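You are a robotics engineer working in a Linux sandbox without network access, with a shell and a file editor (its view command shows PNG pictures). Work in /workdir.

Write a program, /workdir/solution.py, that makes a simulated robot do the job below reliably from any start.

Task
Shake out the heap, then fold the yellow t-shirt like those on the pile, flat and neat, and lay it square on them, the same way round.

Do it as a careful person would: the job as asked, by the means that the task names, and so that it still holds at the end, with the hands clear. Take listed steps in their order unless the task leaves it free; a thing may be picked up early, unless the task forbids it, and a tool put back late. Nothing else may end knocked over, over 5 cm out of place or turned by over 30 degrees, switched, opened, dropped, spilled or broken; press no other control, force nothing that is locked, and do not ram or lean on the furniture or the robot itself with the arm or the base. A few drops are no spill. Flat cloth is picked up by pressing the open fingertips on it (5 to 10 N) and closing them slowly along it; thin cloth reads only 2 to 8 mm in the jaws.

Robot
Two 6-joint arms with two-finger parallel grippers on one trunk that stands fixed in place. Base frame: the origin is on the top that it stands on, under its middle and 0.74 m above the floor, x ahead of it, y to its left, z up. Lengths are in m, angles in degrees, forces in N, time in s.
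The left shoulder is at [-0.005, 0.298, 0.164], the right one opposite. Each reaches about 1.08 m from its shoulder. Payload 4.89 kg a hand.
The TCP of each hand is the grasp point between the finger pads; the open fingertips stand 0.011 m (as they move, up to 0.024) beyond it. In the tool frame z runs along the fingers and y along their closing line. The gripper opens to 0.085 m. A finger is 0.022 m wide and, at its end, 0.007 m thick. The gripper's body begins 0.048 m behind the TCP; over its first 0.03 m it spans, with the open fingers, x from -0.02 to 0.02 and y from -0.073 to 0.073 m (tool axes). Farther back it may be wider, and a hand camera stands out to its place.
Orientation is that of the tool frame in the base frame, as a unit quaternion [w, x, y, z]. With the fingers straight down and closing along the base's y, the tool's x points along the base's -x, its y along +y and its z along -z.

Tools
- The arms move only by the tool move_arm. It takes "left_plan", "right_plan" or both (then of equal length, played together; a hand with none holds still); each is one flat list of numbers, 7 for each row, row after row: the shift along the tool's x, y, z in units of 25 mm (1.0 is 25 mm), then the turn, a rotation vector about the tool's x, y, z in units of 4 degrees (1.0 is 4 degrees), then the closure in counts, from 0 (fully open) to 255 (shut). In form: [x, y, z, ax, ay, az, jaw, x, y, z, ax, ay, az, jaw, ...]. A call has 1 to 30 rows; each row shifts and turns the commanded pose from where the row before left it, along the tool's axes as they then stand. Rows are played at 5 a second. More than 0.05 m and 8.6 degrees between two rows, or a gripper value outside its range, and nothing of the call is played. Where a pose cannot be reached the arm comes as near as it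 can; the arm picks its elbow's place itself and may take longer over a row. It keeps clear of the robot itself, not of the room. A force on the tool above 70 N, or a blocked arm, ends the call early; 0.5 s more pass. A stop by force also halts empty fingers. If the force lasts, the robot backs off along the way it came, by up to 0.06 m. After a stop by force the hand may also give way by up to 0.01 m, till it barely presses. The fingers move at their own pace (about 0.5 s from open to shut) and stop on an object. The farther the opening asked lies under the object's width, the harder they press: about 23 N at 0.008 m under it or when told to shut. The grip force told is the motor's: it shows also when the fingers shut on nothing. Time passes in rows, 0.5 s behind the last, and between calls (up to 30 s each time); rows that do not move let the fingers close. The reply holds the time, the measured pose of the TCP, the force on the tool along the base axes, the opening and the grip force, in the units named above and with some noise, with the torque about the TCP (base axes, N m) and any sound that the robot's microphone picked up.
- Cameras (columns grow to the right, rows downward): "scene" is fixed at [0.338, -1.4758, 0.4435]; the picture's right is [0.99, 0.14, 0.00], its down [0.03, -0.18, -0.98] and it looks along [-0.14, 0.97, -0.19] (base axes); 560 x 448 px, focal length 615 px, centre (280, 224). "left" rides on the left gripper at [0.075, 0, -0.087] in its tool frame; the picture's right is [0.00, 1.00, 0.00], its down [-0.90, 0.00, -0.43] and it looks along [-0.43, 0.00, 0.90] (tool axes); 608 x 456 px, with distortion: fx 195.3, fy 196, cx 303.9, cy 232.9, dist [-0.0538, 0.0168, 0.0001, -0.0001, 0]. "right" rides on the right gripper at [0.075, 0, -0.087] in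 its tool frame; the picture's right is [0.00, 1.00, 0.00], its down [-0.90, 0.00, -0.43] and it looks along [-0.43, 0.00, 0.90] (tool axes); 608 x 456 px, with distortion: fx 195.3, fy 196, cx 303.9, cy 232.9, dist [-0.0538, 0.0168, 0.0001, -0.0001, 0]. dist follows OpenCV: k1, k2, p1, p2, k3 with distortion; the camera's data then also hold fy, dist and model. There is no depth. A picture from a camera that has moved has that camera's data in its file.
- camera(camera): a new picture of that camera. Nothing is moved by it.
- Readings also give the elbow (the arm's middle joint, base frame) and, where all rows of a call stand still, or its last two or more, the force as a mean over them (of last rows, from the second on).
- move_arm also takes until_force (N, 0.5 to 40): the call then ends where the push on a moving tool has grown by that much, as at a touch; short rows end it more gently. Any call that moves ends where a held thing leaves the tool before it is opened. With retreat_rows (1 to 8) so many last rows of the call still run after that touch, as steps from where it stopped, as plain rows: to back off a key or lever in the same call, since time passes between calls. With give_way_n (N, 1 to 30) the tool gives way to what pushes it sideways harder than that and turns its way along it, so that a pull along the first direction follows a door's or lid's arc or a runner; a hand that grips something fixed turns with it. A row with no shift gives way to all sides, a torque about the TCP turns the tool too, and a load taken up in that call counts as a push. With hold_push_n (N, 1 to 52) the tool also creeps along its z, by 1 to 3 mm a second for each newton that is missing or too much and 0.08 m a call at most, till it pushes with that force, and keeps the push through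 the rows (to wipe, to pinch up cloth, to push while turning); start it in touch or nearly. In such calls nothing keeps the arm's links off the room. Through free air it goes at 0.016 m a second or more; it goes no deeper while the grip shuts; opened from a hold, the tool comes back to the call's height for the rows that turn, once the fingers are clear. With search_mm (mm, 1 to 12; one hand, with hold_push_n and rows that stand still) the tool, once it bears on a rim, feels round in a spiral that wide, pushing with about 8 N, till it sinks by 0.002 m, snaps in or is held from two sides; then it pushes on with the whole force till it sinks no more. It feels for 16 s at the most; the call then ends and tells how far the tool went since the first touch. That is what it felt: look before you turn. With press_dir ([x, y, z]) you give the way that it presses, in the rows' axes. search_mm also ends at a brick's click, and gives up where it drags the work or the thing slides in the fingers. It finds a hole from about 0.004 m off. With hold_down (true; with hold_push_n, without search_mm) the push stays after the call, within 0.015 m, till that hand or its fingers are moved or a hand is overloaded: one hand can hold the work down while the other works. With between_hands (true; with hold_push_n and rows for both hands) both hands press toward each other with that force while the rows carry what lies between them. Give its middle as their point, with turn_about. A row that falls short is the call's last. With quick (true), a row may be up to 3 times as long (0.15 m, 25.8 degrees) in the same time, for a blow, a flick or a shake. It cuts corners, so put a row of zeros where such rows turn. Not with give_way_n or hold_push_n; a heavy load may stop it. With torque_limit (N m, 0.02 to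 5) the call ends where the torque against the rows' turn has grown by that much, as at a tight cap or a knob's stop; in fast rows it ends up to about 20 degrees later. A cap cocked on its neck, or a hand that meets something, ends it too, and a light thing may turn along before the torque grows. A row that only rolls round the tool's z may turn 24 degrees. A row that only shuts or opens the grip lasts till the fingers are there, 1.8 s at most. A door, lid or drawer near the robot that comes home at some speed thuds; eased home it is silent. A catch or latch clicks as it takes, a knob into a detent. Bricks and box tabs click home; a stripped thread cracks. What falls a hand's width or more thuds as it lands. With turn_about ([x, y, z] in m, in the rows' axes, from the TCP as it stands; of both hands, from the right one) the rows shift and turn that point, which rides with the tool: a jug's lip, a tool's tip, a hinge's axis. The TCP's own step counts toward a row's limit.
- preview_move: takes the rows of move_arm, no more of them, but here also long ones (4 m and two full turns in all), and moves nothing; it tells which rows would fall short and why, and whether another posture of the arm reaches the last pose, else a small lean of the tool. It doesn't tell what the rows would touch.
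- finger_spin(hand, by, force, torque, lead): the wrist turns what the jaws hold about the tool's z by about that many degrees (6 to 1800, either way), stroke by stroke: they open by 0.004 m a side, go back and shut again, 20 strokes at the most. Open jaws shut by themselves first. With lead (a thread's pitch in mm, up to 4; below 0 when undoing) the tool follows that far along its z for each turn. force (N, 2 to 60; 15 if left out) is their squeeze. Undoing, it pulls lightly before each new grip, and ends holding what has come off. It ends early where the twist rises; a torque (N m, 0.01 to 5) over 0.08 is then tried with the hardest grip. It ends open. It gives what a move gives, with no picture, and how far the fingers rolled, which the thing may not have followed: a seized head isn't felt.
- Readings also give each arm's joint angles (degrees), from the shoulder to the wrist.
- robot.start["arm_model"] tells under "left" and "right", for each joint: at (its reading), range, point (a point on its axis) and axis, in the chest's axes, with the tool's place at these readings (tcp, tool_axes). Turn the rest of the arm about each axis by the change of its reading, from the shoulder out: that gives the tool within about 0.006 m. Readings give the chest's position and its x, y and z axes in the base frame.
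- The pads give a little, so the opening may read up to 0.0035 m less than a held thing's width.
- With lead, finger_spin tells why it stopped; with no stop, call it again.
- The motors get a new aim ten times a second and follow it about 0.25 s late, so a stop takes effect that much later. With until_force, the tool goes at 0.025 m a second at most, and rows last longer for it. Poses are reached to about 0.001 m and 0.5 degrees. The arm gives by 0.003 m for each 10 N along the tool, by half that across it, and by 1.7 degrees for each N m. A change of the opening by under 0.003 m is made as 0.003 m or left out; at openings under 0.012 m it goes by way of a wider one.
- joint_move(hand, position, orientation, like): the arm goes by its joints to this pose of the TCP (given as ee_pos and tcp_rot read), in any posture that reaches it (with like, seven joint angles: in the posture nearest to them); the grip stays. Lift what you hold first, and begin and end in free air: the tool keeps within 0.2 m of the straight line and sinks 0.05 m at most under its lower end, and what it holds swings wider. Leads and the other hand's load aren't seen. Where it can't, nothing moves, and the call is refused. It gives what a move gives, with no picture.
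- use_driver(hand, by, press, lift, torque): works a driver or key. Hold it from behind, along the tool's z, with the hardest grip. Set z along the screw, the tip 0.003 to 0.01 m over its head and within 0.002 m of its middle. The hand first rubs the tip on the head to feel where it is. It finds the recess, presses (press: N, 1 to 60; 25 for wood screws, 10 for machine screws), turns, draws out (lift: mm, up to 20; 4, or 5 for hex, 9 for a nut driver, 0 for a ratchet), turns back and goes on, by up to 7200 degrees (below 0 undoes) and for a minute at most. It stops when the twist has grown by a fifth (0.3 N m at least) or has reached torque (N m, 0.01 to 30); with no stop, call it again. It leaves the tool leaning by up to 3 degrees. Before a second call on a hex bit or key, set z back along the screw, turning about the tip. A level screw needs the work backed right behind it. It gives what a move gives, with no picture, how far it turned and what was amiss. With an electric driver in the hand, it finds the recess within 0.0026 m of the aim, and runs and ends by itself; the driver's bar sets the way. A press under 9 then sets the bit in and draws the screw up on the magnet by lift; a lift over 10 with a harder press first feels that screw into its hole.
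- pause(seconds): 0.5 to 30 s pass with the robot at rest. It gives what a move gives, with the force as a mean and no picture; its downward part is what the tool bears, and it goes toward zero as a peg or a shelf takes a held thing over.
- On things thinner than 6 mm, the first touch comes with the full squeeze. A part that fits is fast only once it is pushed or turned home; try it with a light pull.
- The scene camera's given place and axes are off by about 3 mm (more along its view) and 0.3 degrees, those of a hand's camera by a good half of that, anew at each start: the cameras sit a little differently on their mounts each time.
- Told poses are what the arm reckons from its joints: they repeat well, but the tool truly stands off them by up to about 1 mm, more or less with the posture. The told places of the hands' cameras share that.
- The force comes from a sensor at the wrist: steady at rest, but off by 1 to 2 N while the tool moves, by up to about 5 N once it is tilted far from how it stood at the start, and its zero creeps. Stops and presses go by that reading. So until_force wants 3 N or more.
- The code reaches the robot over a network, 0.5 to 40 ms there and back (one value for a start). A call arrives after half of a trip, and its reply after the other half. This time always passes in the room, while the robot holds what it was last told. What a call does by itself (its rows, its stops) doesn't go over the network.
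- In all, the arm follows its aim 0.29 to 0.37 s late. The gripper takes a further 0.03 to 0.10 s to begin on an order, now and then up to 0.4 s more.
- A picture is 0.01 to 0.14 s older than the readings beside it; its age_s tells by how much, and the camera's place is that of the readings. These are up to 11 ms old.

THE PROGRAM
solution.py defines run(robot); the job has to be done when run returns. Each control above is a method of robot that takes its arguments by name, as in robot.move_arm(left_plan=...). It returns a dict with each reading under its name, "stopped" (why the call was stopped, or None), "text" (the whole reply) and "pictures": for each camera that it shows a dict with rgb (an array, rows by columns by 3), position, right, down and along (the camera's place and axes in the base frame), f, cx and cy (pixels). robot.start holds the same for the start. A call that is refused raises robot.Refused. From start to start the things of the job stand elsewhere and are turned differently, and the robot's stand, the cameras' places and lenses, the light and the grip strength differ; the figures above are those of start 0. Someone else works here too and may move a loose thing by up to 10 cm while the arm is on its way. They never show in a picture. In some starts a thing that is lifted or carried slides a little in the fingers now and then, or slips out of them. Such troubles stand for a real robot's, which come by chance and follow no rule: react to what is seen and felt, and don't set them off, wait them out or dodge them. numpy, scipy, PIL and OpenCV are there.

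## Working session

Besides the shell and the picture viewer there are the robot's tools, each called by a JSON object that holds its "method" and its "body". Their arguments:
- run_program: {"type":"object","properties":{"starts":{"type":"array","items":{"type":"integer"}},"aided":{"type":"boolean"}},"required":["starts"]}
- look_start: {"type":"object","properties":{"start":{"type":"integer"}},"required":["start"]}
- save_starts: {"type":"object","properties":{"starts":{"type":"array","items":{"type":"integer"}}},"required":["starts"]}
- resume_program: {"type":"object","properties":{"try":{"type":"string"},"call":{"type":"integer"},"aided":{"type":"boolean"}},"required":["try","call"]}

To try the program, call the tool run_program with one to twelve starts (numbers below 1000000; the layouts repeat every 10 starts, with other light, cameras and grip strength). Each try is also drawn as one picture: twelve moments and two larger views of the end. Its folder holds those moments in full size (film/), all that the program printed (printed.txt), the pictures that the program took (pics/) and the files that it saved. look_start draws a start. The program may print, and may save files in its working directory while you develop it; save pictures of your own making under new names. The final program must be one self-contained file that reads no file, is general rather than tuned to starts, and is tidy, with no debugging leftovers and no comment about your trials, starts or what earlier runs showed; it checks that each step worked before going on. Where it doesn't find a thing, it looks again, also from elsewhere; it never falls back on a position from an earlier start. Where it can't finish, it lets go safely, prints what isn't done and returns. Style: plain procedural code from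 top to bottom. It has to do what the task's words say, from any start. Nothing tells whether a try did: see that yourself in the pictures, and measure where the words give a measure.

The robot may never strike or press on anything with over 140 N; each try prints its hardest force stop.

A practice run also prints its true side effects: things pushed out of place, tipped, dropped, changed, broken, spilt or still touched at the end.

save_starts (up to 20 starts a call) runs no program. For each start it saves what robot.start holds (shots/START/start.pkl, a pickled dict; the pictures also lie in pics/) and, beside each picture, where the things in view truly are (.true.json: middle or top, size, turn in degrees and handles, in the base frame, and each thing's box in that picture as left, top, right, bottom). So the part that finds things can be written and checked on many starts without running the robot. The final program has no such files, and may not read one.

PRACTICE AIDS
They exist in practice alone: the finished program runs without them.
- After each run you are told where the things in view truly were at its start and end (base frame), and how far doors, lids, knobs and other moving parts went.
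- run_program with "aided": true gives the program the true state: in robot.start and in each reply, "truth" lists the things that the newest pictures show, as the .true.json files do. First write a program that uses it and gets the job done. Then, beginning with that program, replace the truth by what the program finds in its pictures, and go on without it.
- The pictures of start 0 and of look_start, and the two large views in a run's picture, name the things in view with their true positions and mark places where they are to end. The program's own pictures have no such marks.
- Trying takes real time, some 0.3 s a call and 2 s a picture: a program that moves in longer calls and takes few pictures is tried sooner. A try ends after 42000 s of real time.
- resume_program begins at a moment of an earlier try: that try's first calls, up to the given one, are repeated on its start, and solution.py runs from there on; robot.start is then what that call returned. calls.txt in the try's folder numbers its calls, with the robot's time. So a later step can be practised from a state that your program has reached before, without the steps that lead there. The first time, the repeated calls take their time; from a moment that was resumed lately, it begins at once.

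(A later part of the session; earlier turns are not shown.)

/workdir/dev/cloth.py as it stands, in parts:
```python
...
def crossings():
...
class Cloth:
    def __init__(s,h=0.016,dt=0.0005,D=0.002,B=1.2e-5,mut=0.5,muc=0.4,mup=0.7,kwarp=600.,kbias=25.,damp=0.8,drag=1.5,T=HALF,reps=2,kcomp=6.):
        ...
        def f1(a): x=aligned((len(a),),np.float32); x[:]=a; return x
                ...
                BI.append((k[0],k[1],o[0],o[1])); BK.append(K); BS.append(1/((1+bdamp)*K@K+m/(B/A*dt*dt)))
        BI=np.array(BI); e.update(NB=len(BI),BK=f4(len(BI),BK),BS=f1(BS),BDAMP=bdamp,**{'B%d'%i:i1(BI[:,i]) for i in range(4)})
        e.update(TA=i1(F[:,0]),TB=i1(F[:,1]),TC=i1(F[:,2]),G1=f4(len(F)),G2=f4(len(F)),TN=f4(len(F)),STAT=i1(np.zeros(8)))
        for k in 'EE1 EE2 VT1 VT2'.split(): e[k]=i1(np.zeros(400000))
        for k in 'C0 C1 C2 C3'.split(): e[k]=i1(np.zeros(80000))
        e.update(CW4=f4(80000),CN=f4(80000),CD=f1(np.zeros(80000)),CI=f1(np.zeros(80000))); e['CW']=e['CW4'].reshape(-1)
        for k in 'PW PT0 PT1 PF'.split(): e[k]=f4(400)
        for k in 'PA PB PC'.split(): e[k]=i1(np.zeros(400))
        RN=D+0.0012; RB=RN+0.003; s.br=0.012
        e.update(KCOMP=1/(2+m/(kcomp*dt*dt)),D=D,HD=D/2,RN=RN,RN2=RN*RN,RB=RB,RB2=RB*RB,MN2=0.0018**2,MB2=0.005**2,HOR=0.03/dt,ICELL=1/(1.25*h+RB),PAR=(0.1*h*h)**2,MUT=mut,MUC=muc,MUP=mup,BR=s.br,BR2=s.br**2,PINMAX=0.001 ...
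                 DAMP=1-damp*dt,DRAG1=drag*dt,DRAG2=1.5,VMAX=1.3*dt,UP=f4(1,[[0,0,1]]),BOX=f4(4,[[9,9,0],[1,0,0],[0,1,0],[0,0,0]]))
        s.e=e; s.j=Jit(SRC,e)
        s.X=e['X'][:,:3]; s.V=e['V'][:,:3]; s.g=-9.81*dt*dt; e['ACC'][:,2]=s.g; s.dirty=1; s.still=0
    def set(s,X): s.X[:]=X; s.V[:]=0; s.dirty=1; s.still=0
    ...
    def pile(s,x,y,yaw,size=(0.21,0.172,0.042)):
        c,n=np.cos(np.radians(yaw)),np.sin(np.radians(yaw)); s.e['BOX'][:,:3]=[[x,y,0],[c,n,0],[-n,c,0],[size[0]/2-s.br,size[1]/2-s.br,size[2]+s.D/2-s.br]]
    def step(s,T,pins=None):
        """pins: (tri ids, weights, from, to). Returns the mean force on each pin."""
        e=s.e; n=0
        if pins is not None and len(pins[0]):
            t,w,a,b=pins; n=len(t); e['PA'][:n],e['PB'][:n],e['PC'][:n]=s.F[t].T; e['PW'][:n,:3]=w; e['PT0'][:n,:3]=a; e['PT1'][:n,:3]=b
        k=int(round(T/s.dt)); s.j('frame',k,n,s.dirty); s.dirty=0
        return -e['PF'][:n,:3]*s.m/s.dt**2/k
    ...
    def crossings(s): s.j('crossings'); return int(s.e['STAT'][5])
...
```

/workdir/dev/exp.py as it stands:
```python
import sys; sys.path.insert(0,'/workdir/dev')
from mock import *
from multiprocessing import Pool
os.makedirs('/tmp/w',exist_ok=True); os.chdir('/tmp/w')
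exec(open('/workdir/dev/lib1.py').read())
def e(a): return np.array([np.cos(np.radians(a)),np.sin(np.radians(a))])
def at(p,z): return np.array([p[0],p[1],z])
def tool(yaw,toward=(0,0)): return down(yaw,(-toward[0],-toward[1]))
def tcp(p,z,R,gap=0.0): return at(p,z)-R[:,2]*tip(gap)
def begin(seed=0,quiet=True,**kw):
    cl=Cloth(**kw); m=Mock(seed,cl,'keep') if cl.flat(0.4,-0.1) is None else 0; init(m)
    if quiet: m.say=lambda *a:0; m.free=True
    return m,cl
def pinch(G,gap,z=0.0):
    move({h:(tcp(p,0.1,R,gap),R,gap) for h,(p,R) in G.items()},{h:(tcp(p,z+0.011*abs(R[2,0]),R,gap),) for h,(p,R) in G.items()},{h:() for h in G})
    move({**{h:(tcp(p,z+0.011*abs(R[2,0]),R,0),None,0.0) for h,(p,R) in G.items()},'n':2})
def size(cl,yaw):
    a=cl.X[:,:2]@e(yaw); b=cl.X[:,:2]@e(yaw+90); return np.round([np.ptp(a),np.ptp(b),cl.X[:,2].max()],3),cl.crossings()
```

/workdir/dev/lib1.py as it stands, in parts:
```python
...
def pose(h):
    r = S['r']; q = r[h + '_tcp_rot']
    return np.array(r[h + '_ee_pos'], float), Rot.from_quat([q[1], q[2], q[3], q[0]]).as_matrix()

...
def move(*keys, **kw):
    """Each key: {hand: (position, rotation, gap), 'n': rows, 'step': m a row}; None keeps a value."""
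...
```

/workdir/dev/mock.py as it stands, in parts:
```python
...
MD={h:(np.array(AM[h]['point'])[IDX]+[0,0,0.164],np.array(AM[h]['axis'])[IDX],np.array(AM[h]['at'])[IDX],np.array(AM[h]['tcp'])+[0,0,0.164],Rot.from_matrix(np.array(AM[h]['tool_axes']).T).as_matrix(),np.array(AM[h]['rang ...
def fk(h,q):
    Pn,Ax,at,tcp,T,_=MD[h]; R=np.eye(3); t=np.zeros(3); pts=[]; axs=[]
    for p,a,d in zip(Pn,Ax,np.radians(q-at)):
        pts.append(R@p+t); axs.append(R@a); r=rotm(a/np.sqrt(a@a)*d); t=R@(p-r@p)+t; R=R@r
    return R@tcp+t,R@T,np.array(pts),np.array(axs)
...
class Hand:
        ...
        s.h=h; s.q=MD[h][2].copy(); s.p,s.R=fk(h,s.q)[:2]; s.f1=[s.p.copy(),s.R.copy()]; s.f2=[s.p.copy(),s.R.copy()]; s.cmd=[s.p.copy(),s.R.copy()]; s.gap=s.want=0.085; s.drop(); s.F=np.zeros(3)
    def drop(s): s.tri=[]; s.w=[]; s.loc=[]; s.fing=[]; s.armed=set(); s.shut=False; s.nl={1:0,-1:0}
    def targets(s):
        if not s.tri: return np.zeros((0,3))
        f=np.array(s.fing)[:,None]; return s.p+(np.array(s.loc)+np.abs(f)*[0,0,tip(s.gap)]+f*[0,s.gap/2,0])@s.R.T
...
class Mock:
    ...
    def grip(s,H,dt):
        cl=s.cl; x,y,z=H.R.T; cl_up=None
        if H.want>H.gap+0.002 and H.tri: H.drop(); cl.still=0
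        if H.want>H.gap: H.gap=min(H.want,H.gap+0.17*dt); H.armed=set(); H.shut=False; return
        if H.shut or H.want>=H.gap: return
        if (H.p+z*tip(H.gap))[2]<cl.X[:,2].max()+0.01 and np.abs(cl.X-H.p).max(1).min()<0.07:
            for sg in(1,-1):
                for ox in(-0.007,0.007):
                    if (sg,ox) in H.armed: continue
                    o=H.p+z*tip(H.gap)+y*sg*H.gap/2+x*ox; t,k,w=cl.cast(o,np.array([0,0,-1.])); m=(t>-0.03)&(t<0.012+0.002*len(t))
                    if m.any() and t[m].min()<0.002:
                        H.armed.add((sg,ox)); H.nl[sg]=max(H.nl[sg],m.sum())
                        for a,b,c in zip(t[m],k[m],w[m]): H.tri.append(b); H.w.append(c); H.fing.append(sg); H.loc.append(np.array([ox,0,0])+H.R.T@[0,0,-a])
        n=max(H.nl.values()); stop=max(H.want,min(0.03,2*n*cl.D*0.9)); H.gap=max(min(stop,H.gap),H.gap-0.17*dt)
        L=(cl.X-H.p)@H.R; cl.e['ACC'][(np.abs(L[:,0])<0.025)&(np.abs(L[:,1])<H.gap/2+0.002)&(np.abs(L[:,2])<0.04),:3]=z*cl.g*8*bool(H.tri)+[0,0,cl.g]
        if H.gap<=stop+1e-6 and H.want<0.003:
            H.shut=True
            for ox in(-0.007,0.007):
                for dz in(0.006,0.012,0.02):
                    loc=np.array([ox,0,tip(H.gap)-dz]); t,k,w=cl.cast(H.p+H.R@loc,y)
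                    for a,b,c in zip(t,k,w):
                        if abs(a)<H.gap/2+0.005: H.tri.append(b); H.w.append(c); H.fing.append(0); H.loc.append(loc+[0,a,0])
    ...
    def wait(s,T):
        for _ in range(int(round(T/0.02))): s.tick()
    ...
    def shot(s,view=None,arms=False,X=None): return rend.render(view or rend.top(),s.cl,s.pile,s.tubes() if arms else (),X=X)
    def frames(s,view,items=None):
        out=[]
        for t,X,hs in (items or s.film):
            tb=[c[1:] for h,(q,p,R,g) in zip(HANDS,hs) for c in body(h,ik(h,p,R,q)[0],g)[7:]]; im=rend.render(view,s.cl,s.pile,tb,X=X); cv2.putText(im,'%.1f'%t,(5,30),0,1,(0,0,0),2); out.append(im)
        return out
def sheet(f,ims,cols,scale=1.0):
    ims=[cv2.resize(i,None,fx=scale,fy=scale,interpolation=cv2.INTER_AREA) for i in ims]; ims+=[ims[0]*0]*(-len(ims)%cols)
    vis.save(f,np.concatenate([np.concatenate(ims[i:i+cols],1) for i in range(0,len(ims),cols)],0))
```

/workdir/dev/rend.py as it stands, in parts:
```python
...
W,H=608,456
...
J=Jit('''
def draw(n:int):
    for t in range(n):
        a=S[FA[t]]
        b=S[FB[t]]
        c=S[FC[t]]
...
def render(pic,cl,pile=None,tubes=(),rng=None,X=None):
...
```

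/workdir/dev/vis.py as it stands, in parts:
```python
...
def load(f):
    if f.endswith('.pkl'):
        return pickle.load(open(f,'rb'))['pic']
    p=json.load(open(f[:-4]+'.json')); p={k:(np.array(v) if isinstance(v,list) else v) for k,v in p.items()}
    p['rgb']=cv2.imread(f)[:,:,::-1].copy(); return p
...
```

View /tmp/f1.png

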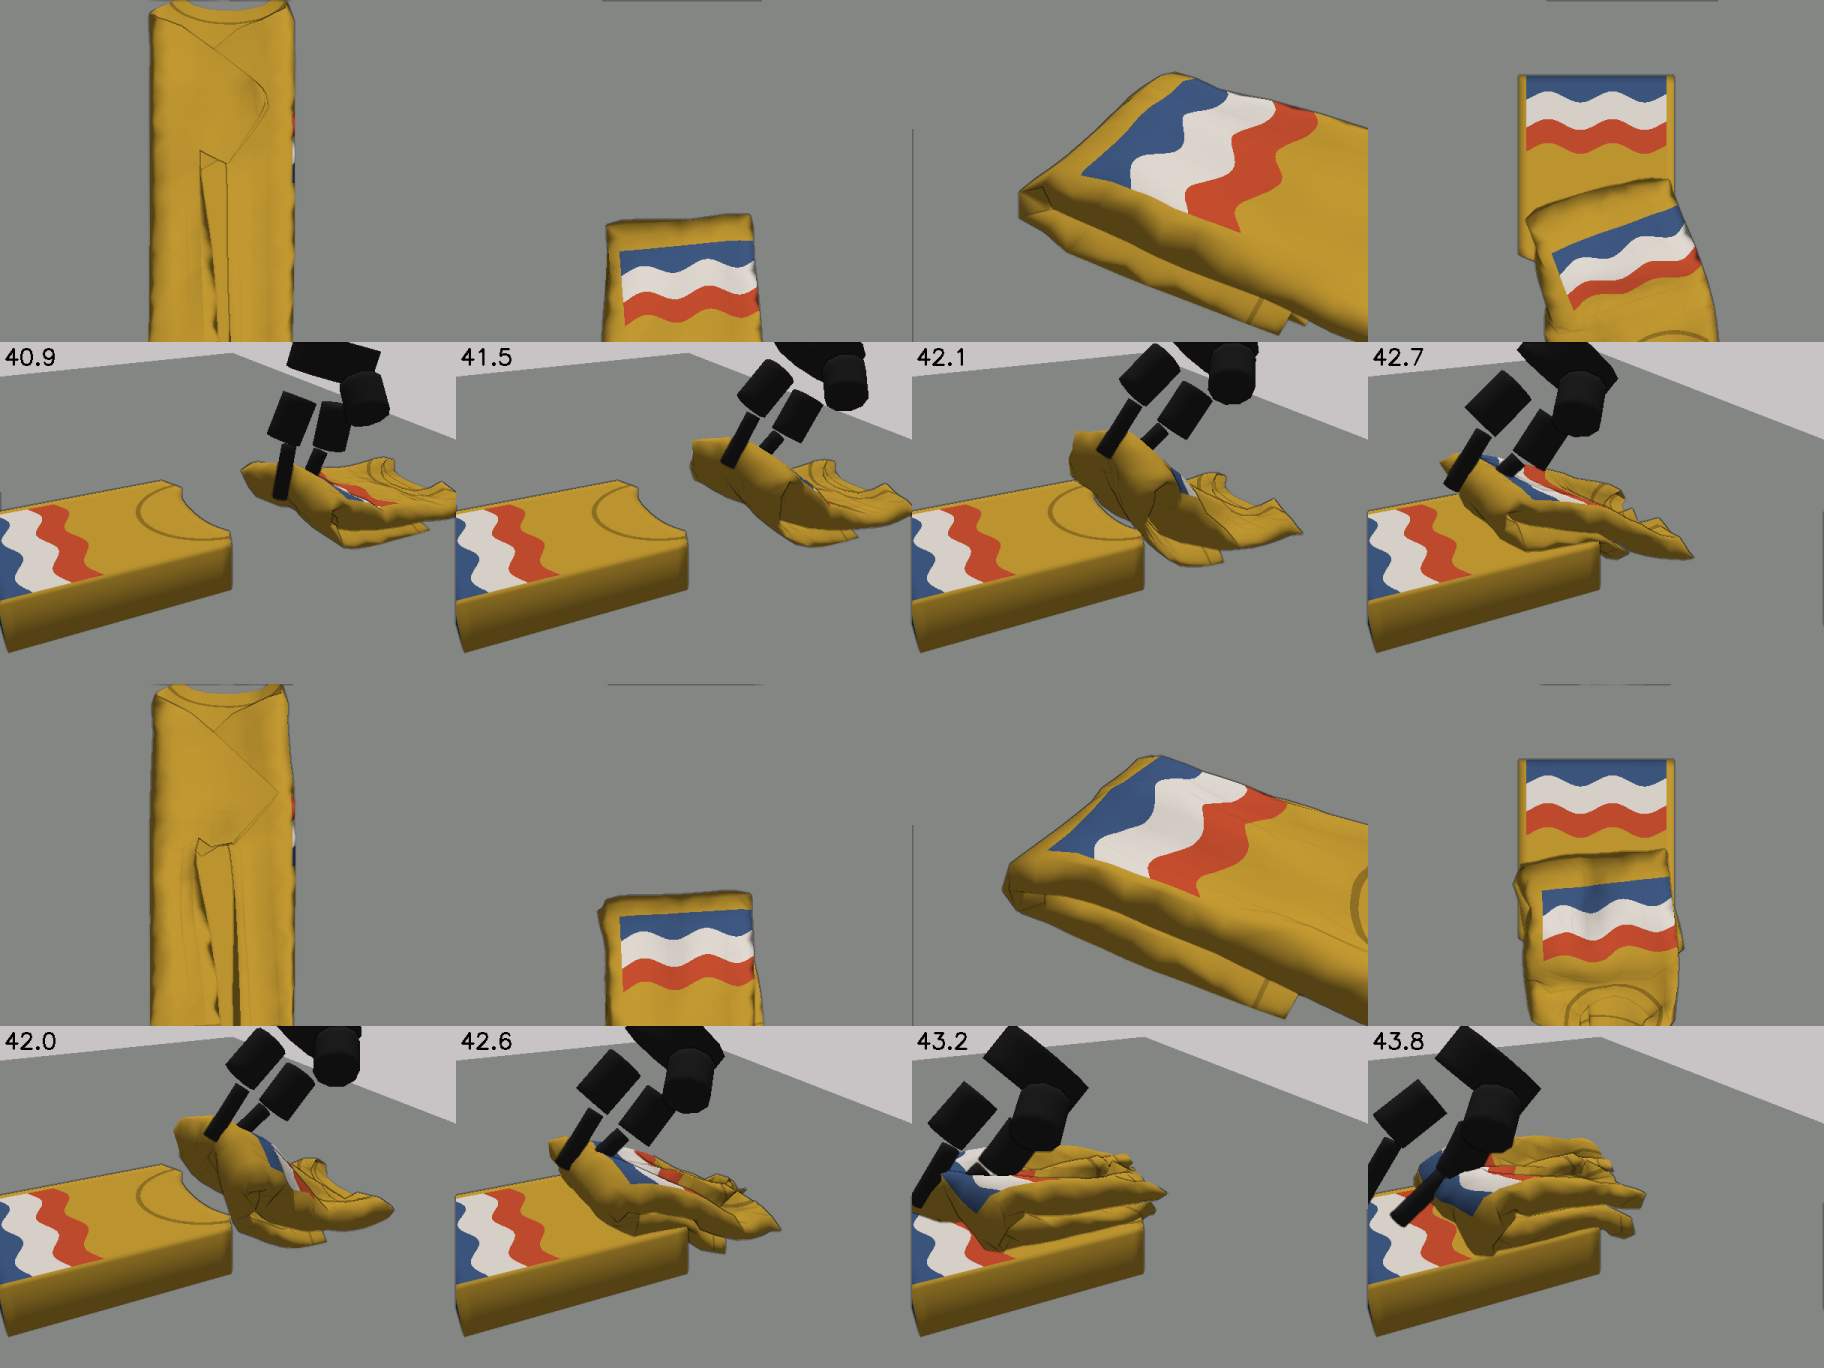

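```bash
cd /workdir/dev && cat > f3.py <<'E'
from exp import *
def letgo(hs):
    move({**{h:(pose(h)[0]-pose(h)[1][:,2]*0.01,None,0.03) for h in hs},'n':2},{h:(pose(h)[0]-pose(h)[1][:,2]*0.08,) for h in hs})
kw=dict(h=0.016,dt=0.001,B=8e-6)
m,cl=begin(**kw); m.pile=(0.12,0.19,0); cl.pile(*m.pile)
X=np.load('/tmp/pk_%d_%g.npy'%(cl.N,kw['B'])); X[:,1]+=0.19-X[:,1].mean(); X[:,0]+=0.33-X[:,0].min(); cl.set(X); m.filming=0.2
gap=0.06; pinch({'right':((0.33+0.035-gap/2,0.19),tool(90))},gap); R=tool(90,(45,0))
move({'right':(tcp((0.30,0.19),0.07,R),R)},{'right':(tcp((0.22,0.19),0.09,R),R)},{'right':(tcp((0.12,0.19),0.075,R),R)},{'right':(tcp((0.035,0.19),0.058,R),R)}); print(m.H['right'].F,m.H['right'].gap,m.H['right'].nl); letgo(['right']); m.wait(1)
for t,X,hs in m.film[-30:]: print(round(t,1),X.min(0).round(3),X.max(0).round(3),hs[1][1].round(3),round(hs[1][3],3))
E
python f3.py
```

```text
[ 6.701  0.096 -3.402] 0.018000000000000002 {1: np.int64(2), -1: np.int64(5)}
6.0 [0.314 0.106 0.001] [0.545 0.284 0.043] [0.335 0.19  0.024] 0.018
6.2 [0.314 0.106 0.001] [0.545 0.284 0.042] [0.335 0.19  0.024] 0.018
6.4 [0.314 0.106 0.001] [0.545 0.284 0.042] [0.335 0.19  0.024] 0.018
7.2 [0.314 0.106 0.001] [0.545 0.284 0.042] [0.335 0.19  0.024] 0.018
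7.4 [0.311 0.107 0.001] [0.544 0.284 0.047] [0.334 0.19  0.029] 0.018
7.7 [0.307 0.108 0.001] [0.539 0.285 0.057] [0.331 0.19  0.039] 0.018
7.9 [0.304 0.108 0.001] [0.533 0.285 0.068] [0.327 0.19  0.05 ] 0.018
8.1 [0.299 0.108 0.001] [0.526 0.286 0.079] [0.324 0.19  0.062] 0.018
8.3 [0.294 0.108 0.001] [0.519 0.287 0.089] [0.321 0.19  0.073] 0.018
8.5 [0.283 0.109 0.001] [0.507 0.287 0.099] [0.312 0.19  0.085] 0.018
8.8 [0.245 0.11  0.001] [0.466 0.288 0.109] [0.279 0.19  0.096] 0.018
9.0 [0.204 0.11  0.001] [0.42  0.289 0.116] [0.239 0.19  0.103] 0.018
9.2 [0.174 0.11  0.001] [0.387 0.289 0.114] [0.201 0.19  0.101] 0.018
9.4 [0.144 0.11  0.001] [0.357 0.292 0.109] [0.164 0.19  0.096] 0.018
9.6 [0.107 0.106 0.001] [0.324 0.288 0.105] [0.123 0.19  0.089] 0.018
9.9 [0.064 0.107 0.001] [0.278 0.288 0.101] [0.079 0.19  0.08 ] 0.018
10.1 [0.044 0.11  0.015] [0.255 0.301 0.097] [0.057 0.19  0.076] 0.018
10.3 [0.04  0.108 0.019] [0.253 0.299 0.099] [0.053 0.19  0.075] 0.018
10.5 [0.041 0.107 0.019] [0.252 0.297 0.098] [0.052 0.19  0.075] 0.018
10.7 [0.094 0.103 0.002] [0.295 0.302 0.095] [0.053 0.19  0.076] 0.03
11.0 [0.113 0.107 0.001] [0.338 0.299 0.083] [0.055 0.19  0.078] 0.03
11.2 [0.115 0.107 0.001] [0.338 0.299 0.081] [0.065 0.19  0.088] 0.03
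11.4 [0.115 0.107 0.001] [0.337 0.3   0.081] [0.087 0.19  0.11 ] 0.03
11.6 [0.115 0.107 0.001] [0.336 0.301 0.081] [0.104 0.19  0.127] 0.03
11.8 [0.115 0.107 0.001] [0.336 0.3   0.081] [0.108 0.19  0.131] 0.03
12.1 [0.115 0.107 0.001] [0.336 0.301 0.081] [0.109 0.19  0.131] 0.03
12.3 [0.115 0.107 0.001] [0.336 0.301 0.081] [0.109 0.19  0.132] 0.03
12.5 [0.115 0.108 0.001] [0.336 0.301 0.081] [0.109 0.19  0.132] 0.03
12.7 [0.115 0.108 0.001] [0.336 0.301 0.081] [0.109 0.19  0.132] 0.03
12.9 [0.115 0.108 0.001] [0.336 0.301 0.081] [0.109 0.19  0.132] 0.03
```

```bash
cd /workdir/dev && python - <<'E'
s=open('mock.py').read()
s=s.replace("if H.want>H.gap+0.002 and H.tri: H.drop(); cl.still=0","if H.want>H.gap+0.002 and H.tri:\n            H.drop(); cl.still=0; near=np.linalg.norm(cl.X-H.p,axis=1)<0.09; O=[o for o in s.H.values() if o.tri]\n            for _ in range(25): cl.V[near]=0; cl.step(cl.dt,(O[0].tri,O[0].w,O[0].targets(),O[0].targets()) if O else None)\n            cl.V[near]=0")
s=s.replace("m=(t>-0.03)&","m=(t>-0.045)&")
s=s.replace("for a,b,c in zip(t[m],k[m],w[m]): H.tri.append(b); H.w.append(c); H.fing.append(sg); H.loc.append(np.array([ox,0,0])+H.R.T@[0,0,-a])",
 "for i,(a,b,c) in enumerate(zip(t[m],k[m],w[m])): H.tri.append(b); H.w.append(c); H.fing.append(sg); H.loc.append(np.array([ox,0,0])+H.R.T@[0,0,-a]); H.goal.append(np.array([ox,0,0])+H.R.T@[0,0,min(-a,-t[m].max()+(m.sum()-1-i)*cl.D*1.1)])")
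s=s.replace("s.fing=[];","s.fing=[]; s.goal=[];").replace("        n=max(H.nl.values());","        H.loc=[a+(b-a)*0.25 for a,b in zip(H.loc,H.goal)]\n        n=max(H.nl.values());")
open('mock.py','w').write(s)
E
cat > arm.py <<'E'
import numpy as np
SIDE={'left':1.0,'right':-1.0}
UPV=np.array([0,0,1.0])
def unit(v): return v/(np.linalg.norm(v,axis=-1,keepdims=True)+1e-12)
def links(h,p,R,gap=0.04):
    """p (...,3), R (...,3,3) -> ends (...,n,2,3), reach margin, roll"""
    base=np.array([0.06,0.42*SIDE[h],0.164]); x,y,z=R[...,0],R[...,1],R[...,2]
    w=p-0.242*z; d=w-base; r=np.hypot(d[...,0],d[...,1]); az=np.arctan2(d[...,1],d[...,0])+SIDE[h]*np.arcsin(np.minimum(0.134/r,1))
    f=np.stack([np.cos(az),np.sin(az),0*az],-1); n=SIDE[h]*np.cross(f,UPV); c=SIDE[h]*np.cross(n,z); s5=np.linalg.norm(c,axis=-1); a5=unit(c)
    j4=w-0.1*a5; j3=j4-0.134*n; d=j3-base; L=np.linalg.norm(d,axis=-1,keepdims=True); t=(0.425**2-0.392**2+L*L)/(2*L); u=d/L
    el=base+u*t+np.sqrt(np.maximum(0.425**2-t*t,0))*SIDE[h]*np.cross(n,u); b=base+0*p; sh=b+0.138*n; eo=el+0.138*n; g=gap/2
    E=[(b*[1,1,0],b),(b,sh+0.01*n),(sh,eo),(eo+0.01*n,el),(el,j3),(j3-0.01*n,j4),(j4,w),(w-0.01*z,p-0.115*z),(p+0.075*x-0.095*z,p+0.05*x-0.12*z),(p-0.06*z+(0.02+0.8*g)*y,p-0.06*z-(0.02+0.8*g)*y)]
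    roll=np.degrees(np.arctan2((np.cross(-a5,x)*z).sum(-1),(-a5*x).sum(-1)))
    return np.stack([np.stack(e,-2) for e in E],-3),np.minimum.reduce([0.81-L[...,0],L[...,0]-0.125,r-0.145,(s5-0.25)*0.3,(170-np.abs(roll))*0.003]),roll
RAD=np.array([0.068,0.062,0.055,0.06,0.042,0.043,0.043,0.043,0.02,0.02])
MAST=np.array([[[-0.01,-0.02,0.1],[-0.19,-0.02,0.9]],[[0,0.01,0],[0,0.01,0.03]],[[-0.07,0,0.115],[0.015,0,0.115]]]); MR=np.array([0.016,0.042,0.035])
def apart(A,ra,B,rb):
    p=A[...,:,None,0,:]; u=A[...,:,None,1,:]-p; q=B[...,None,:,0,:]; v=B[...,None,:,1,:]-q; w=p-q; dot=lambda a,b:(a*b).sum(-1)
    uu,uv,vv,uw,vw=dot(u,u),dot(u,v),dot(v,v),dot(u,w),dot(v,w); s=np.clip((uv*vw-vv*uw)/(uu*vv-uv*uv+1e-12),0,1); t=np.clip((uv*s+vw)/vv,0,1); s=np.clip((uv*t-uw)/uu,0,1)
    return (np.linalg.norm(w+u*s[...,None]-v*t[...,None],axis=-1)-ra[:,None]-rb).min((-1,-2))
def single(h,p,R,gap=0.04):
    E,m,_=links(h,p,R,gap)
    return E,np.minimum.reduce([m,apart(E[...,2:,:,:],RAD[2:],MAST,MR),apart(E[...,6:,:,:],RAD[6:],E[...,:3,:,:],RAD[:3]),(0.7-E[...,0].max(-1)-RAD).min(-1),(E[...,2:9,:,2].min(-1)-RAD[2:9]).min(-1)])
if __name__=='__main__':
    import mock
    for h in SIDE:
        for k in range(4):
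            q=mock.MD[h][2]+np.random.randn(6)*20; p,R,J,_=mock.fk(h,q); E,m,roll=links(h,p,R); print(h,np.abs(E[4,0]-J[2]).max().round(3),np.abs(E[6,0]-J[4]).max().round(3),roll.round(),q[5].round(),m.round(3))
E
python arm.py; python f3.py | tail -14 | cut -c1-70
```

```text
left 0.006 0.0 -38.0 38.0 0.088
left 0.006 0.0 -57.0 57.0 0.05
left 0.006 0.0 -42.0 42.0 0.127
left 0.006 0.0 -53.0 53.0 0.123
right 0.006 0.0 -94.0 -94.0 -0.01
right 0.005 0.0 -49.0 -49.0 0.204
right 0.005 0.0 -48.0 -48.0 0.158
right 0.005 0.0 -45.0 -45.0 0.137
9.1 [0.192 0.102 0.001] [0.403 0.282 0.106] [0.225 0.19  0.103] 0.022
9.3 [0.16  0.106 0.001] [0.373 0.281 0.102] [0.187 0.19  0.099] 0.022
9.5 [0.128 0.108 0.001] [0.345 0.281 0.098] [0.15  0.19  0.094] 0.022
9.7 [0.085 0.104 0.001] [0.305 0.265 0.098] [0.107 0.19  0.086] 0.022
9.9 [0.046 0.117 0.022] [0.265 0.259 0.114] [0.067 0.19  0.078] 0.022
10.2 [0.033 0.116 0.022] [0.247 0.262 0.113] [0.055 0.19  0.076] 0.022
10.4 [0.03  0.117 0.022] [0.246 0.263 0.109] [0.052 0.19  0.075] 0.022
10.6 [0.03  0.118 0.022] [0.245 0.263 0.108] [0.052 0.19  0.075] 0.022
10.8 [0.117 0.099 0.001] [0.339 0.282 0.08 ] [0.053 0.19  0.076] 0.03
11.0 [0.133 0.086 0.001] [0.363 0.281 0.083] [0.057 0.19  0.08 ] 0.03
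11.3 [0.134 0.086 0.001] [0.363 0.281 0.084] [0.072 0.19  0.095] 0.03
11.5 [0.134 0.086 0.001] [0.363 0.281 0.084] [0.095 0.19  0.118] 0.03
11.7 [0.135 0.086 0.001] [0.363 0.281 0.084] [0.106 0.19  0.129] 0.03
11.9 [0.135 0.086 0.001] [0.363 0.281 0.084] [0.108 0.19  0.131] 0.03
```

```bash
cd /workdir/dev && sed -e 's/letgo(\[.right.\]); m.wait(1)/np.save("\/tmp\/Xh.npy",cl.X); print(cl.crossings(), np.sort(np.linalg.norm(cl.V,axis=1))[::-1][[0,5,20,100,500]]\/cl.dt)/' -e '$d' f3.py > f4.py && cat >> f4.py <<'E'
H=m.H['right']; T=H.targets(); Pp=(cl.X[cl.F[H.tri]]*np.array(H.w)[...,None]).sum(1); print(np.c_[T,Pp-T,H.fing])
cl.V[:]=0
for i in range(12):
    cl.step(0.01); print(cl.V.mean(0)/cl.dt,np.sort(np.linalg.norm(cl.V,axis=1))[::-1][[0,5,20,100,500]]/cl.dt,cl.crossings(),cl.e['STAT'][:3])
E
python f4.py
```

```text
[ 6.071 -1.212 -2.471] 0.0216 {1: np.int64(2), -1: np.int64(6)}
3 [0.293 0.085 0.058 0.034 0.015]
[[ 0.046  0.197  0.054  0.006 -0.006  0.007 -1.   ]
 [ 0.045  0.197  0.052  0.006 -0.006  0.006 -1.   ]
 [ 0.042  0.197  0.05   0.    -0.     0.    -1.   ]
 [ 0.041  0.197  0.049  0.05  -0.001 -0.001 -1.   ]
 [ 0.049  0.183  0.057  0.    -0.003  0.007 -1.   ]
 [ 0.048  0.183  0.055  0.     0.001  0.    -1.   ]
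 [ 0.044  0.183  0.052  0.001 -0.001  0.    -1.   ]
 [ 0.044  0.183  0.052  0.001 -0.001  0.    -1.   ]
 [ 0.042  0.183  0.05   0.001  0.     0.    -1.   ]
 [ 0.041  0.183  0.049  0.049  0.002 -0.    -1.   ]
 [ 0.038  0.197  0.076 -0.004 -0.001  0.002  1.   ]
 [ 0.038  0.197  0.076 -0.004 -0.001  0.002  1.   ]
 [ 0.038  0.183  0.077 -0.003 -0.    -0.001  1.   ]
 [ 0.037  0.183  0.075 -0.003 -0.    -0.002  1.   ]
 [ 0.044  0.197  0.058  0.    -0.     0.     0.   ]
 [ 0.042  0.197  0.06   0.     0.    -0.     0.   ]
 [ 0.036  0.197  0.066  0.001 -0.    -0.001  0.   ]
 [ 0.034  0.197  0.068 -0.001  0.001 -0.01   0.   ]
 [ 0.053  0.197  0.057  0.    -0.003  0.006  0.   ]
 [ 0.051  0.197  0.06  -0.    -0.006  0.001  0.   ]
 [ 0.044  0.197  0.066  0.    -0.001  0.     0.   ]
 [ 0.042  0.197  0.068 -0.     0.    -0.     0.   ]
 [ 0.037  0.197  0.073  0.     0.    -0.001  0.   ]
 [ 0.035  0.197  0.075 -0.002 -0.    -0.004  0.   ]
 [ 0.052  0.197  0.069 -0.    -0.     0.002  0.   ]
 [ 0.048  0.197  0.073 -0.001 -0.001  0.001  0.   ]
 [ 0.035  0.183  0.066  0.001  0.    -0.     0.   ]
 [ 0.033  0.183  0.069  0.003 -0.002 -0.01   0.   ]
 [ 0.051  0.183  0.059 -0.001 -0.002  0.006  0.   ]
 [ 0.046  0.183  0.064 -0.     0.001 -0.     0.   ]
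 [ 0.037  0.183  0.073  0.     0.    -0.002  0.   ]
 [ 0.035  0.183  0.075 -0.001 -0.001 -0.005  0.   ]
 [ 0.05   0.183  0.071 -0.    -0.     0.002  0.   ]
 [ 0.048  0.183  0.073 -0.    -0.     0.     0.   ]]
[ 0.159 -0.019  0.019] [1.29  1.084 0.912 0.572 0.144] 3 [ 4094 40837 23542]
[ 0.285 -0.033  0.034] [1.21  1.113 0.925 0.677 0.349] 3 [ 3990 41187 25111]
[ 0.361 -0.04   0.029] [1.312 1.114 0.908 0.704 0.438] 3 [ 3724 43444 26224]
[ 0.42  -0.038  0.007] [1.271 1.199 0.989 0.761 0.469] 3 [ 3651 43824 26257]
[ 0.457 -0.029 -0.015] [1.306 1.134 0.916 0.767 0.504] 3 [ 3501 41881 25385]
[ 0.481 -0.022 -0.047] [1.302 0.982 0.891 0.78  0.526] 3 [ 3392 40791 24374]
[ 0.49  -0.016 -0.062] [1.285 0.974 0.867 0.744 0.533] 3 [ 3479 39587 23366]
[ 0.497 -0.015 -0.067] [1.037 0.954 0.829 0.711 0.542] 3 [ 3556 37026 21449]
[ 0.484 -0.015 -0.07 ] [1.158 0.964 0.813 0.661 0.541] 3 [ 3700 35527 20055]
[ 0.461 -0.015 -0.068] [1.3   0.99  0.814 0.668 0.537] 3 [ 3851 34268 19999]
[ 0.437 -0.014 -0.073] [1.3   0.961 0.794 0.67  0.535] 3 [ 3751 34268 19999]
[ 0.419 -0.014 -0.09 ] [1.301 0.979 0.82  0.696 0.535] 3 [ 3715 33276 20242]
```

```bash
cd /workdir/dev && cat > f5.py <<'E'
from exp import *
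m,cl=begin(h=0.016,dt=0.001,B=8e-6); m.pile=(0.12,0.19,0); cl.pile(*m.pile); cl.set(np.load('/tmp/Xh.npy'))
L=np.linalg.norm(cl.X[cl.E[:,0]]-cl.X[cl.E[:,1]],axis=1)/cl.e['EL']; k=np.argsort(L)
print(L[k[-8:]],L[k[:8]],(L<0.8).sum(),(L>1.2).sum()); print(cl.X[cl.E[k[-4:]]].reshape(-1,6))
sheet('/tmp/f1.png',[m.shot(rend.cam((0.05,-0.1,0.12),(0.12,0.19,0.05),800)),m.shot(rend.cam((-0.2,0.19,0.1),(0.12,0.19,0.05),800)),rend.render(rend.cam((0.12,0.19,-0.4),(0.12,0.19,0.05),600,(1,0,0)),cl)],3)
E
python f5.py
```

```text
[2.411 2.519 2.545 2.569 2.572 2.709 3.313 3.538] [0.157 0.174 0.264 0.308 0.332 0.4   0.425 0.499] 116 73
[[0.224 0.172 0.035 0.168 0.189 0.043]
 [0.086 0.177 0.048 0.042 0.169 0.047]
 [0.224 0.2   0.036 0.17  0.202 0.043]
 [0.225 0.187 0.032 0.168 0.189 0.043]]
```

View /tmp/f1.png

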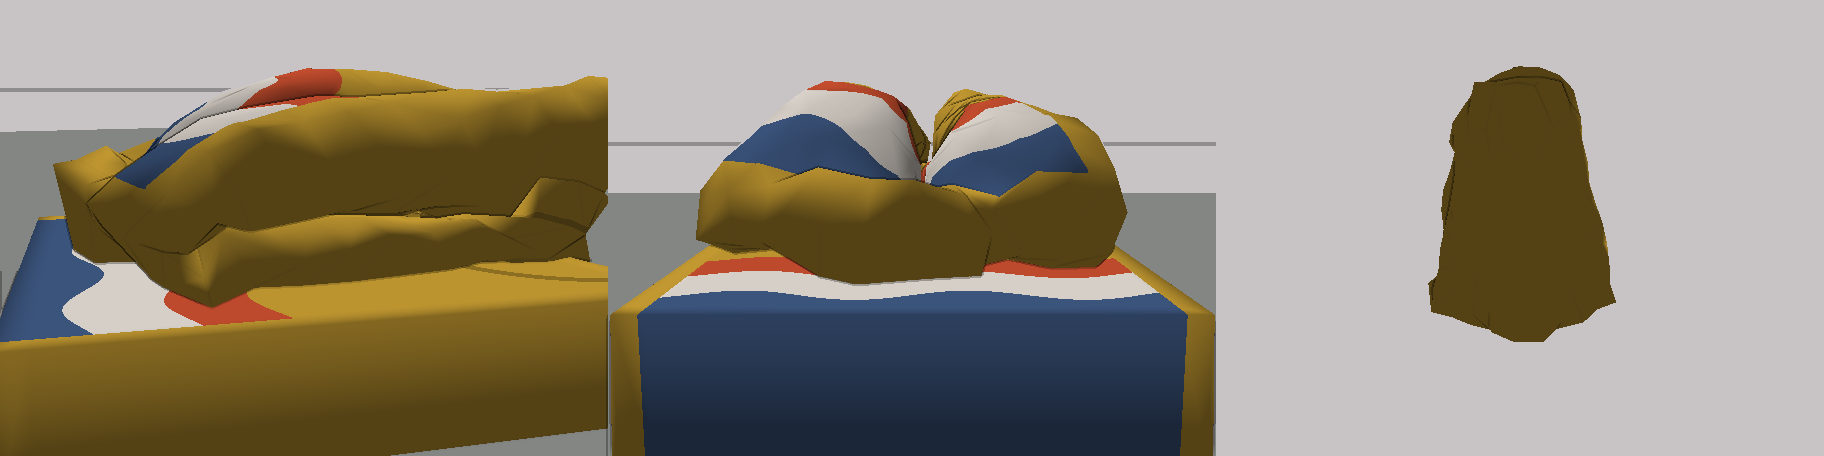

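```bash
cd /workdir/dev && sed -i 's/s.br=0.012/s.br=0.028/; s/mup=0.7/mup=0.45/' cloth.py && cat > f3.py <<'E'
from exp import *
def letgo(hs):
    move({**{h:(pose(h)[0]-pose(h)[1][:,2]*0.01,None,0.045) for h in hs},'n':2},{h:(pose(h)[0]-pose(h)[1][:,2]*0.08,) for h in hs})
def one(a):
    kind,B=a; kw=dict(h=0.016,dt=0.001,B=B)
    m,cl=begin(**kw); m.pile=(0.12,0.19,0); cl.pile(*m.pile)
    X=np.load('/tmp/pk_%d_%g.npy'%(cl.N,B)); X[:,1]+=0.19-X[:,1].mean(); X[:,0]+=0.33-X[:,0].min(); cl.set(X); m.filming=0.7
    gap=0.06; pinch({'right':((0.33+0.04-gap/2,0.19),tool(90))},gap); R=tool(90,(45,0)); R0=tool(90); R1=tool(90,(20,0))
    path={'low':[(0.31,0.08,R1),(0.24,0.12,R),(0.12,0.09,R),(0.03,0.058,R)],'high':[(0.42,0.12,R0),(0.42,0.27,R0),(0.22,0.27,R0),(0.19,0.22,R0),(0.08,0.11,R1),(0.03,0.058,R)]}[kind]
    move(*[{'right':(tcp((x,0.19),z,R),R),'step':0.03} for x,z,R in path]); n=len(m.film); letgo(['right']); m.wait(1); print(size(cl,0),cl.X.min(0))
    return m.frames(rend.cam((0.0,-0.3,0.3),(0.25,0.19,0.1),750),[m.film[n-k] for k in((4,3,2) if kind=='low' else (6,4,2))])+[m.shot(rend.top(0.12,0.19,2400))]
sheet('/tmp/f1.png',sum(Pool(2).map(one,[('low',8e-6),('high',8e-6),('low',3e-6),('high',3e-6)]),[]),4,0.65)
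E
python f3.py
```

```text
(array([0.232, 0.182, 0.082]), 1) [0.014 0.099 0.012]
(array([0.228, 0.177, 0.088]), 1) [0.012 0.096 0.024]
(array([0.235, 0.209, 0.078]), 1) [0.011 0.069 0.001]
(array([0.215, 0.27 , 0.091]), 8) [0.01  0.046 0.001]
```

View /tmp/f1.png

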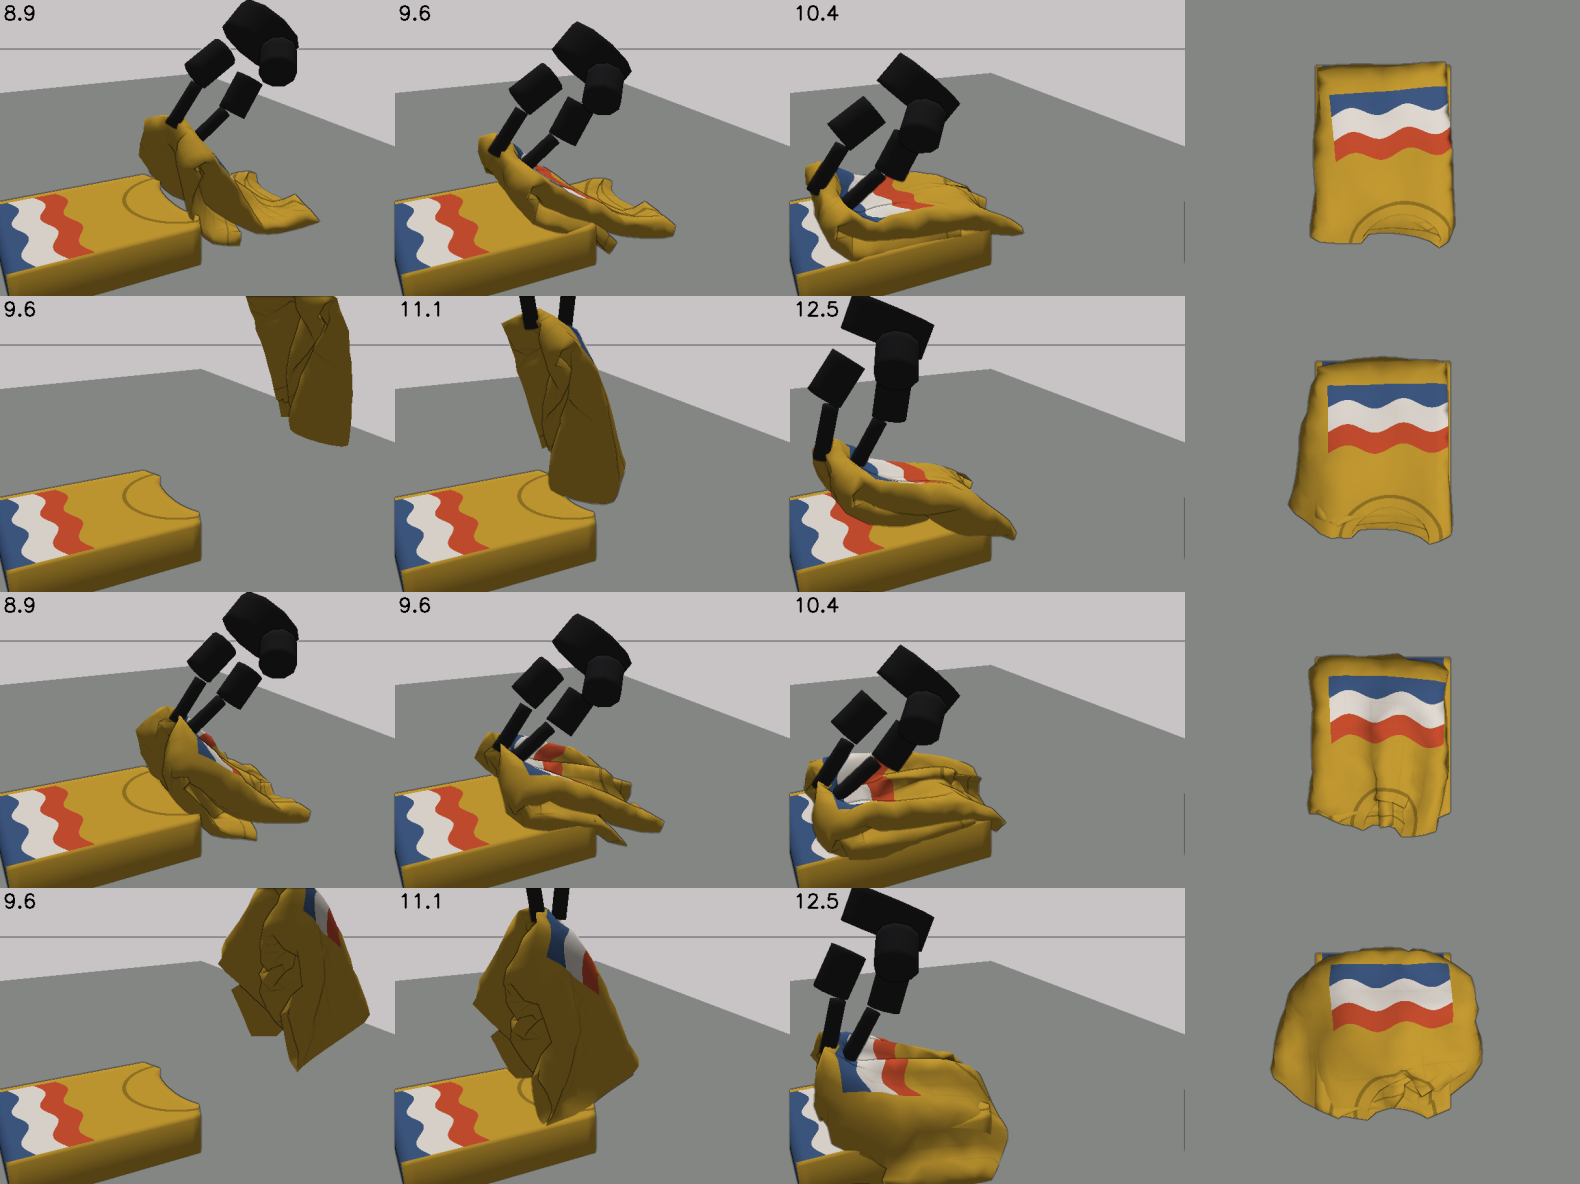

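```bash
cd /workdir/dev && cat > geo.py <<'E'
import os; os.environ['OPENBLAS_NUM_THREADS']='1'
from arm import *
from scipy.spatial.transform import Rotation as Rot
import itertools,sys
from multiprocessing import Pool
def e(a): return np.array([np.cos(np.radians(a)),np.sin(np.radians(a)),0])
def tools(d,lean,flip,roll):
    """closing axis along d; fingers point back (against d) by lean (n,), and by roll along the ridge"""
    r=np.cross(d,UPV); R0=np.stack([flip*np.cross(d,-UPV),flip*d,-UPV],-1)
    return Rot.from_rotvec(np.radians(lean)[:,None]*-r).as_matrix()@Rot.from_rotvec(np.radians(roll)*d).as_matrix()@R0
def best(paths,d,lean,rolls=(0,-25,25)):
    out=[]
    opts=list(itertools.product((1,-1),rolls)); R=np.array([tools(d,lean,*o) for o in opts])
    for order in((0,1),(1,0)):
        A=[single(h,paths[i]-R[...,2]*0.024,R) for h,i in zip(('left','right'),order)]
        m=np.minimum(np.minimum(A[0][1].min(-1)[:,None],A[1][1].min(-1)[None])+0.02,apart(A[0][0][:,None,:,2:],RAD[2:],A[1][0][None,:,:,2:],RAD[2:]).min(-1))
        i,j=np.unravel_index(m.argmax(),m.shape); out.append((m[i,j],order,opts[i],opts[j]))
    return out
T=np.linspace(0,1,5)
def arc(a,b,k): return a+(b-a)*((1-np.cos(np.pi*T))/2)[:,None]+UPV*(k*np.linalg.norm(b-a)/2*np.sin(np.pi*T)+0.015*T)[:,None]
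POLY=np.array([(s*u,v) for u,v in[(0.052,0),(0.135,0.035),(0.19,0.075),(0.238,0.115),(0.183,0.19),(0.153,0.25),(0.153,0.33),(0.153,0.405),(0.07,0.405),(0,0.405)] for s in(1,-1)])
def score(a):
    th,x,y=a; c=np.array([x,y,0]); A=e(th); B=e(th+90); W=lambda u,v:c+A*(0.2-v)+B*u
    P=np.array([W(*p) for p in POLY])
    if P[:,0].max()>0.68 or P[:,1].min()<-0.46 or ((P[:,0]<0.27)&(P[:,1]>0.06)).any() or np.hypot(P[:,0]-0.06,P[:,1]+0.42).min()<0.1 or P[:,0].min()<0.07: return None
    L=45*np.clip(2*T-1,0,1); r=[]
    for s in(1,-1): r.append(max(best([arc(W(s*0.23,0.12),W(-s*0.03,0.12),0.8),arc(W(s*0.145,0.388),W(s*0.055,0.388),0.8)],-s*B,L,(0,))))
    r.append(max(best([arc(W(s*0.07,0.015),W(s*0.07,0.39),0.7) for s in(1,-1)],-A,L)))
    lay=best([np.array([W(s*0.13,0.04+dv)+UPV*z for dv,z in((0.42,0.38),(0.3,0.29),(0.2,0.19),(0.1,0.08),(0,0.01))]) for s in(1,-1)],A,np.array([0,0,10,30,45.]))
    return a,r,lay
if __name__=='__main__':
    G=[(th,x,y) for th in range(0,360,15) for x in np.arange(0.3,0.52,0.03) for y in np.arange(-0.24,0.3,0.04)]
    R=[r for r in Pool(2).map(score,G,20) if r]
    for th in range(0,360,15):
        rs=[r for r in R if r[0][0]==th]
        if not rs: continue
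        f=lambda r:min(min(o[0] for o in r[1]),max(r[2])[0]); b=max(rs,key=f)
        print(th,np.round(b[0][1:],2),'n>0.02: %d'%sum(f(r)>0.02 for r in rs),[(round(float(o[0]),3),o[1][0],o[2][1],o[3][1]) for o in b[1]],'lay',[round(float(o[0]),3) for o in b[2]])
E
time python geo.py
```

```text
0 [ 0.36 -0.12] n>0.02: 0 [(-0.016, 1, 0, 0), (0.003, 0, 0, 0), (-0.008, 0, 25, 0)] lay [-0.02, -0.078]
15 [ 0.33 -0.12] n>0.02: 0 [(-0.02, 1, 0, 0), (-0.003, 0, 0, 0), (-0.009, 0, 25, 25)] lay [0.018, -0.07]
30 [ 0.36 -0.08] n>0.02: 0 [(0.036, 0, 0, 0), (0.039, 0, 0, 0), (0.006, 1, -25, 25)] lay [0.013, -0.047]
45 [ 0.39 -0.12] n>0.02: 1 [(0.037, 0, 0, 0), (0.045, 0, 0, 0), (0.022, 0, 25, -25)] lay [0.029, -0.006]
60 [ 0.39 -0.16] n>0.02: 0 [(0.009, 0, 0, 0), (-0.03, 0, 0, 0), (-0.029, 0, 25, 0)] lay [0.044, -0.02]
75 [ 0.42 -0.12] n>0.02: 0 [(0.012, 0, 0, 0), (0.002, 0, 0, 0), (0.003, 0, 0, -25)] lay [0.036, -0.031]
90 [ 0.42 -0.08] n>0.02: 0 [(0.032, 0, 0, 0), (0.014, 0, 0, 0), (-0.004, 0, 25, 0)] lay [-0.006, -0.028]
105 [ 0.45 -0.04] n>0.02: 0 [(0.03, 0, 0, 0), (0.014, 0, 0, 0), (0.004, 0, 25, 0)] lay [-0.015, -0.031]
120 [ 0.42 -0.04] n>0.02: 0 [(0.042, 0, 0, 0), (0.029, 0, 0, 0), (-0.029, 1, 25, 25)] lay [-0.046, -0.028]
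135 [ 0.3  -0.12] n>0.02: 0 [(-0.018, 1, 0, 0), (-0.027, 0, 0, 0), (-0.037, 1, 0, 0)] lay [-0.079, -0.023]
150 [ 0.36 -0.12] n>0.02: 0 [(-0.0, 1, 0, 0), (-0.025, 0, 0, 0), (-0.06, 1, 25, 25)] lay [-0.067, -0.02]
165 [ 0.33 -0.16] n>0.02: 0 [(-0.028, 1, 0, 0), (-0.032, 1, 0, 0), (-0.039, 1, 25, 25)] lay [-0.08, 0.032]
180 [ 0.3 -0.2] n>0.02: 0 [(-0.01, 0, 0, 0), (-0.001, 0, 0, 0), (0.01, 1, -25, -25)] lay [-0.081, -0.02]
195 [ 0.33 -0.16] n>0.02: 0 [(0.048, 1, 0, 0), (0.048, 1, 0, 0), (0.005, 1, -25, -25)] lay [-0.053, -0.074]
210 [ 0.33 -0.2 ] n>0.02: 0 [(0.087, 1, 0, 0), (0.067, 1, 0, 0), (-0.022, 1, -25, 0)] lay [-0.063, -0.011]
225 [ 0.3  -0.12] n>0.02: 0 [(0.058, 1, 0, 0), (0.013, 1, 0, 0), (0.007, 1, -25, 0)] lay [-0.045, 0.003]
240 [ 0.39 -0.12] n>0.02: 0 [(0.059, 1, 0, 0), (0.071, 1, 0, 0), (0.011, 1, -25, 0)] lay [-0.045, 0.011]
255 [0.45 0.04] n>0.02: 0 [(0.014, 1, 0, 0), (0.03, 1, 0, 0), (0.004, 0, 0, -25)] lay [-0.015, -0.031]
270 [ 0.36 -0.16] n>0.02: 0 [(-0.028, 1, 0, 0), (0.004, 1, 0, 0), (0.041, 1, 0, 25)] lay [-0.041, -0.038]
285 [ 0.36 -0.12] n>0.02: 0 [(-0.025, 1, 0, 0), (0.003, 1, 0, 0), (0.029, 0, 25, 0)] lay [-0.028, -0.038]
300 [ 0.36 -0.12] n>0.02: 0 [(-0.037, 1, 0, 0), (-0.0, 1, 0, 0), (0.038, 1, -25, 25)] lay [-0.038, -0.045]
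315 [ 0.42 -0.04] n>0.02: 0 [(0.035, 1, 0, 0), (0.038, 1, 0, 0), (0.004, 0, -25, -25)] lay [-0.025, -0.061]
330 [ 0.39 -0.12] n>0.02: 0 [(0.052, 1, 0, 0), (0.049, 1, 0, 0), (0.04, 0, 0, -25)] lay [-0.048, -0.085]
345 [ 0.36 -0.16] n>0.02: 0 [(-0.042, 0, 0, 0), (0.001, 0, 0, 0), (0.05, 0, 25, 0)] lay [-0.043, -0.078]
real	0m15.425s
user	0m25.762s
sys	0m2.397s
```

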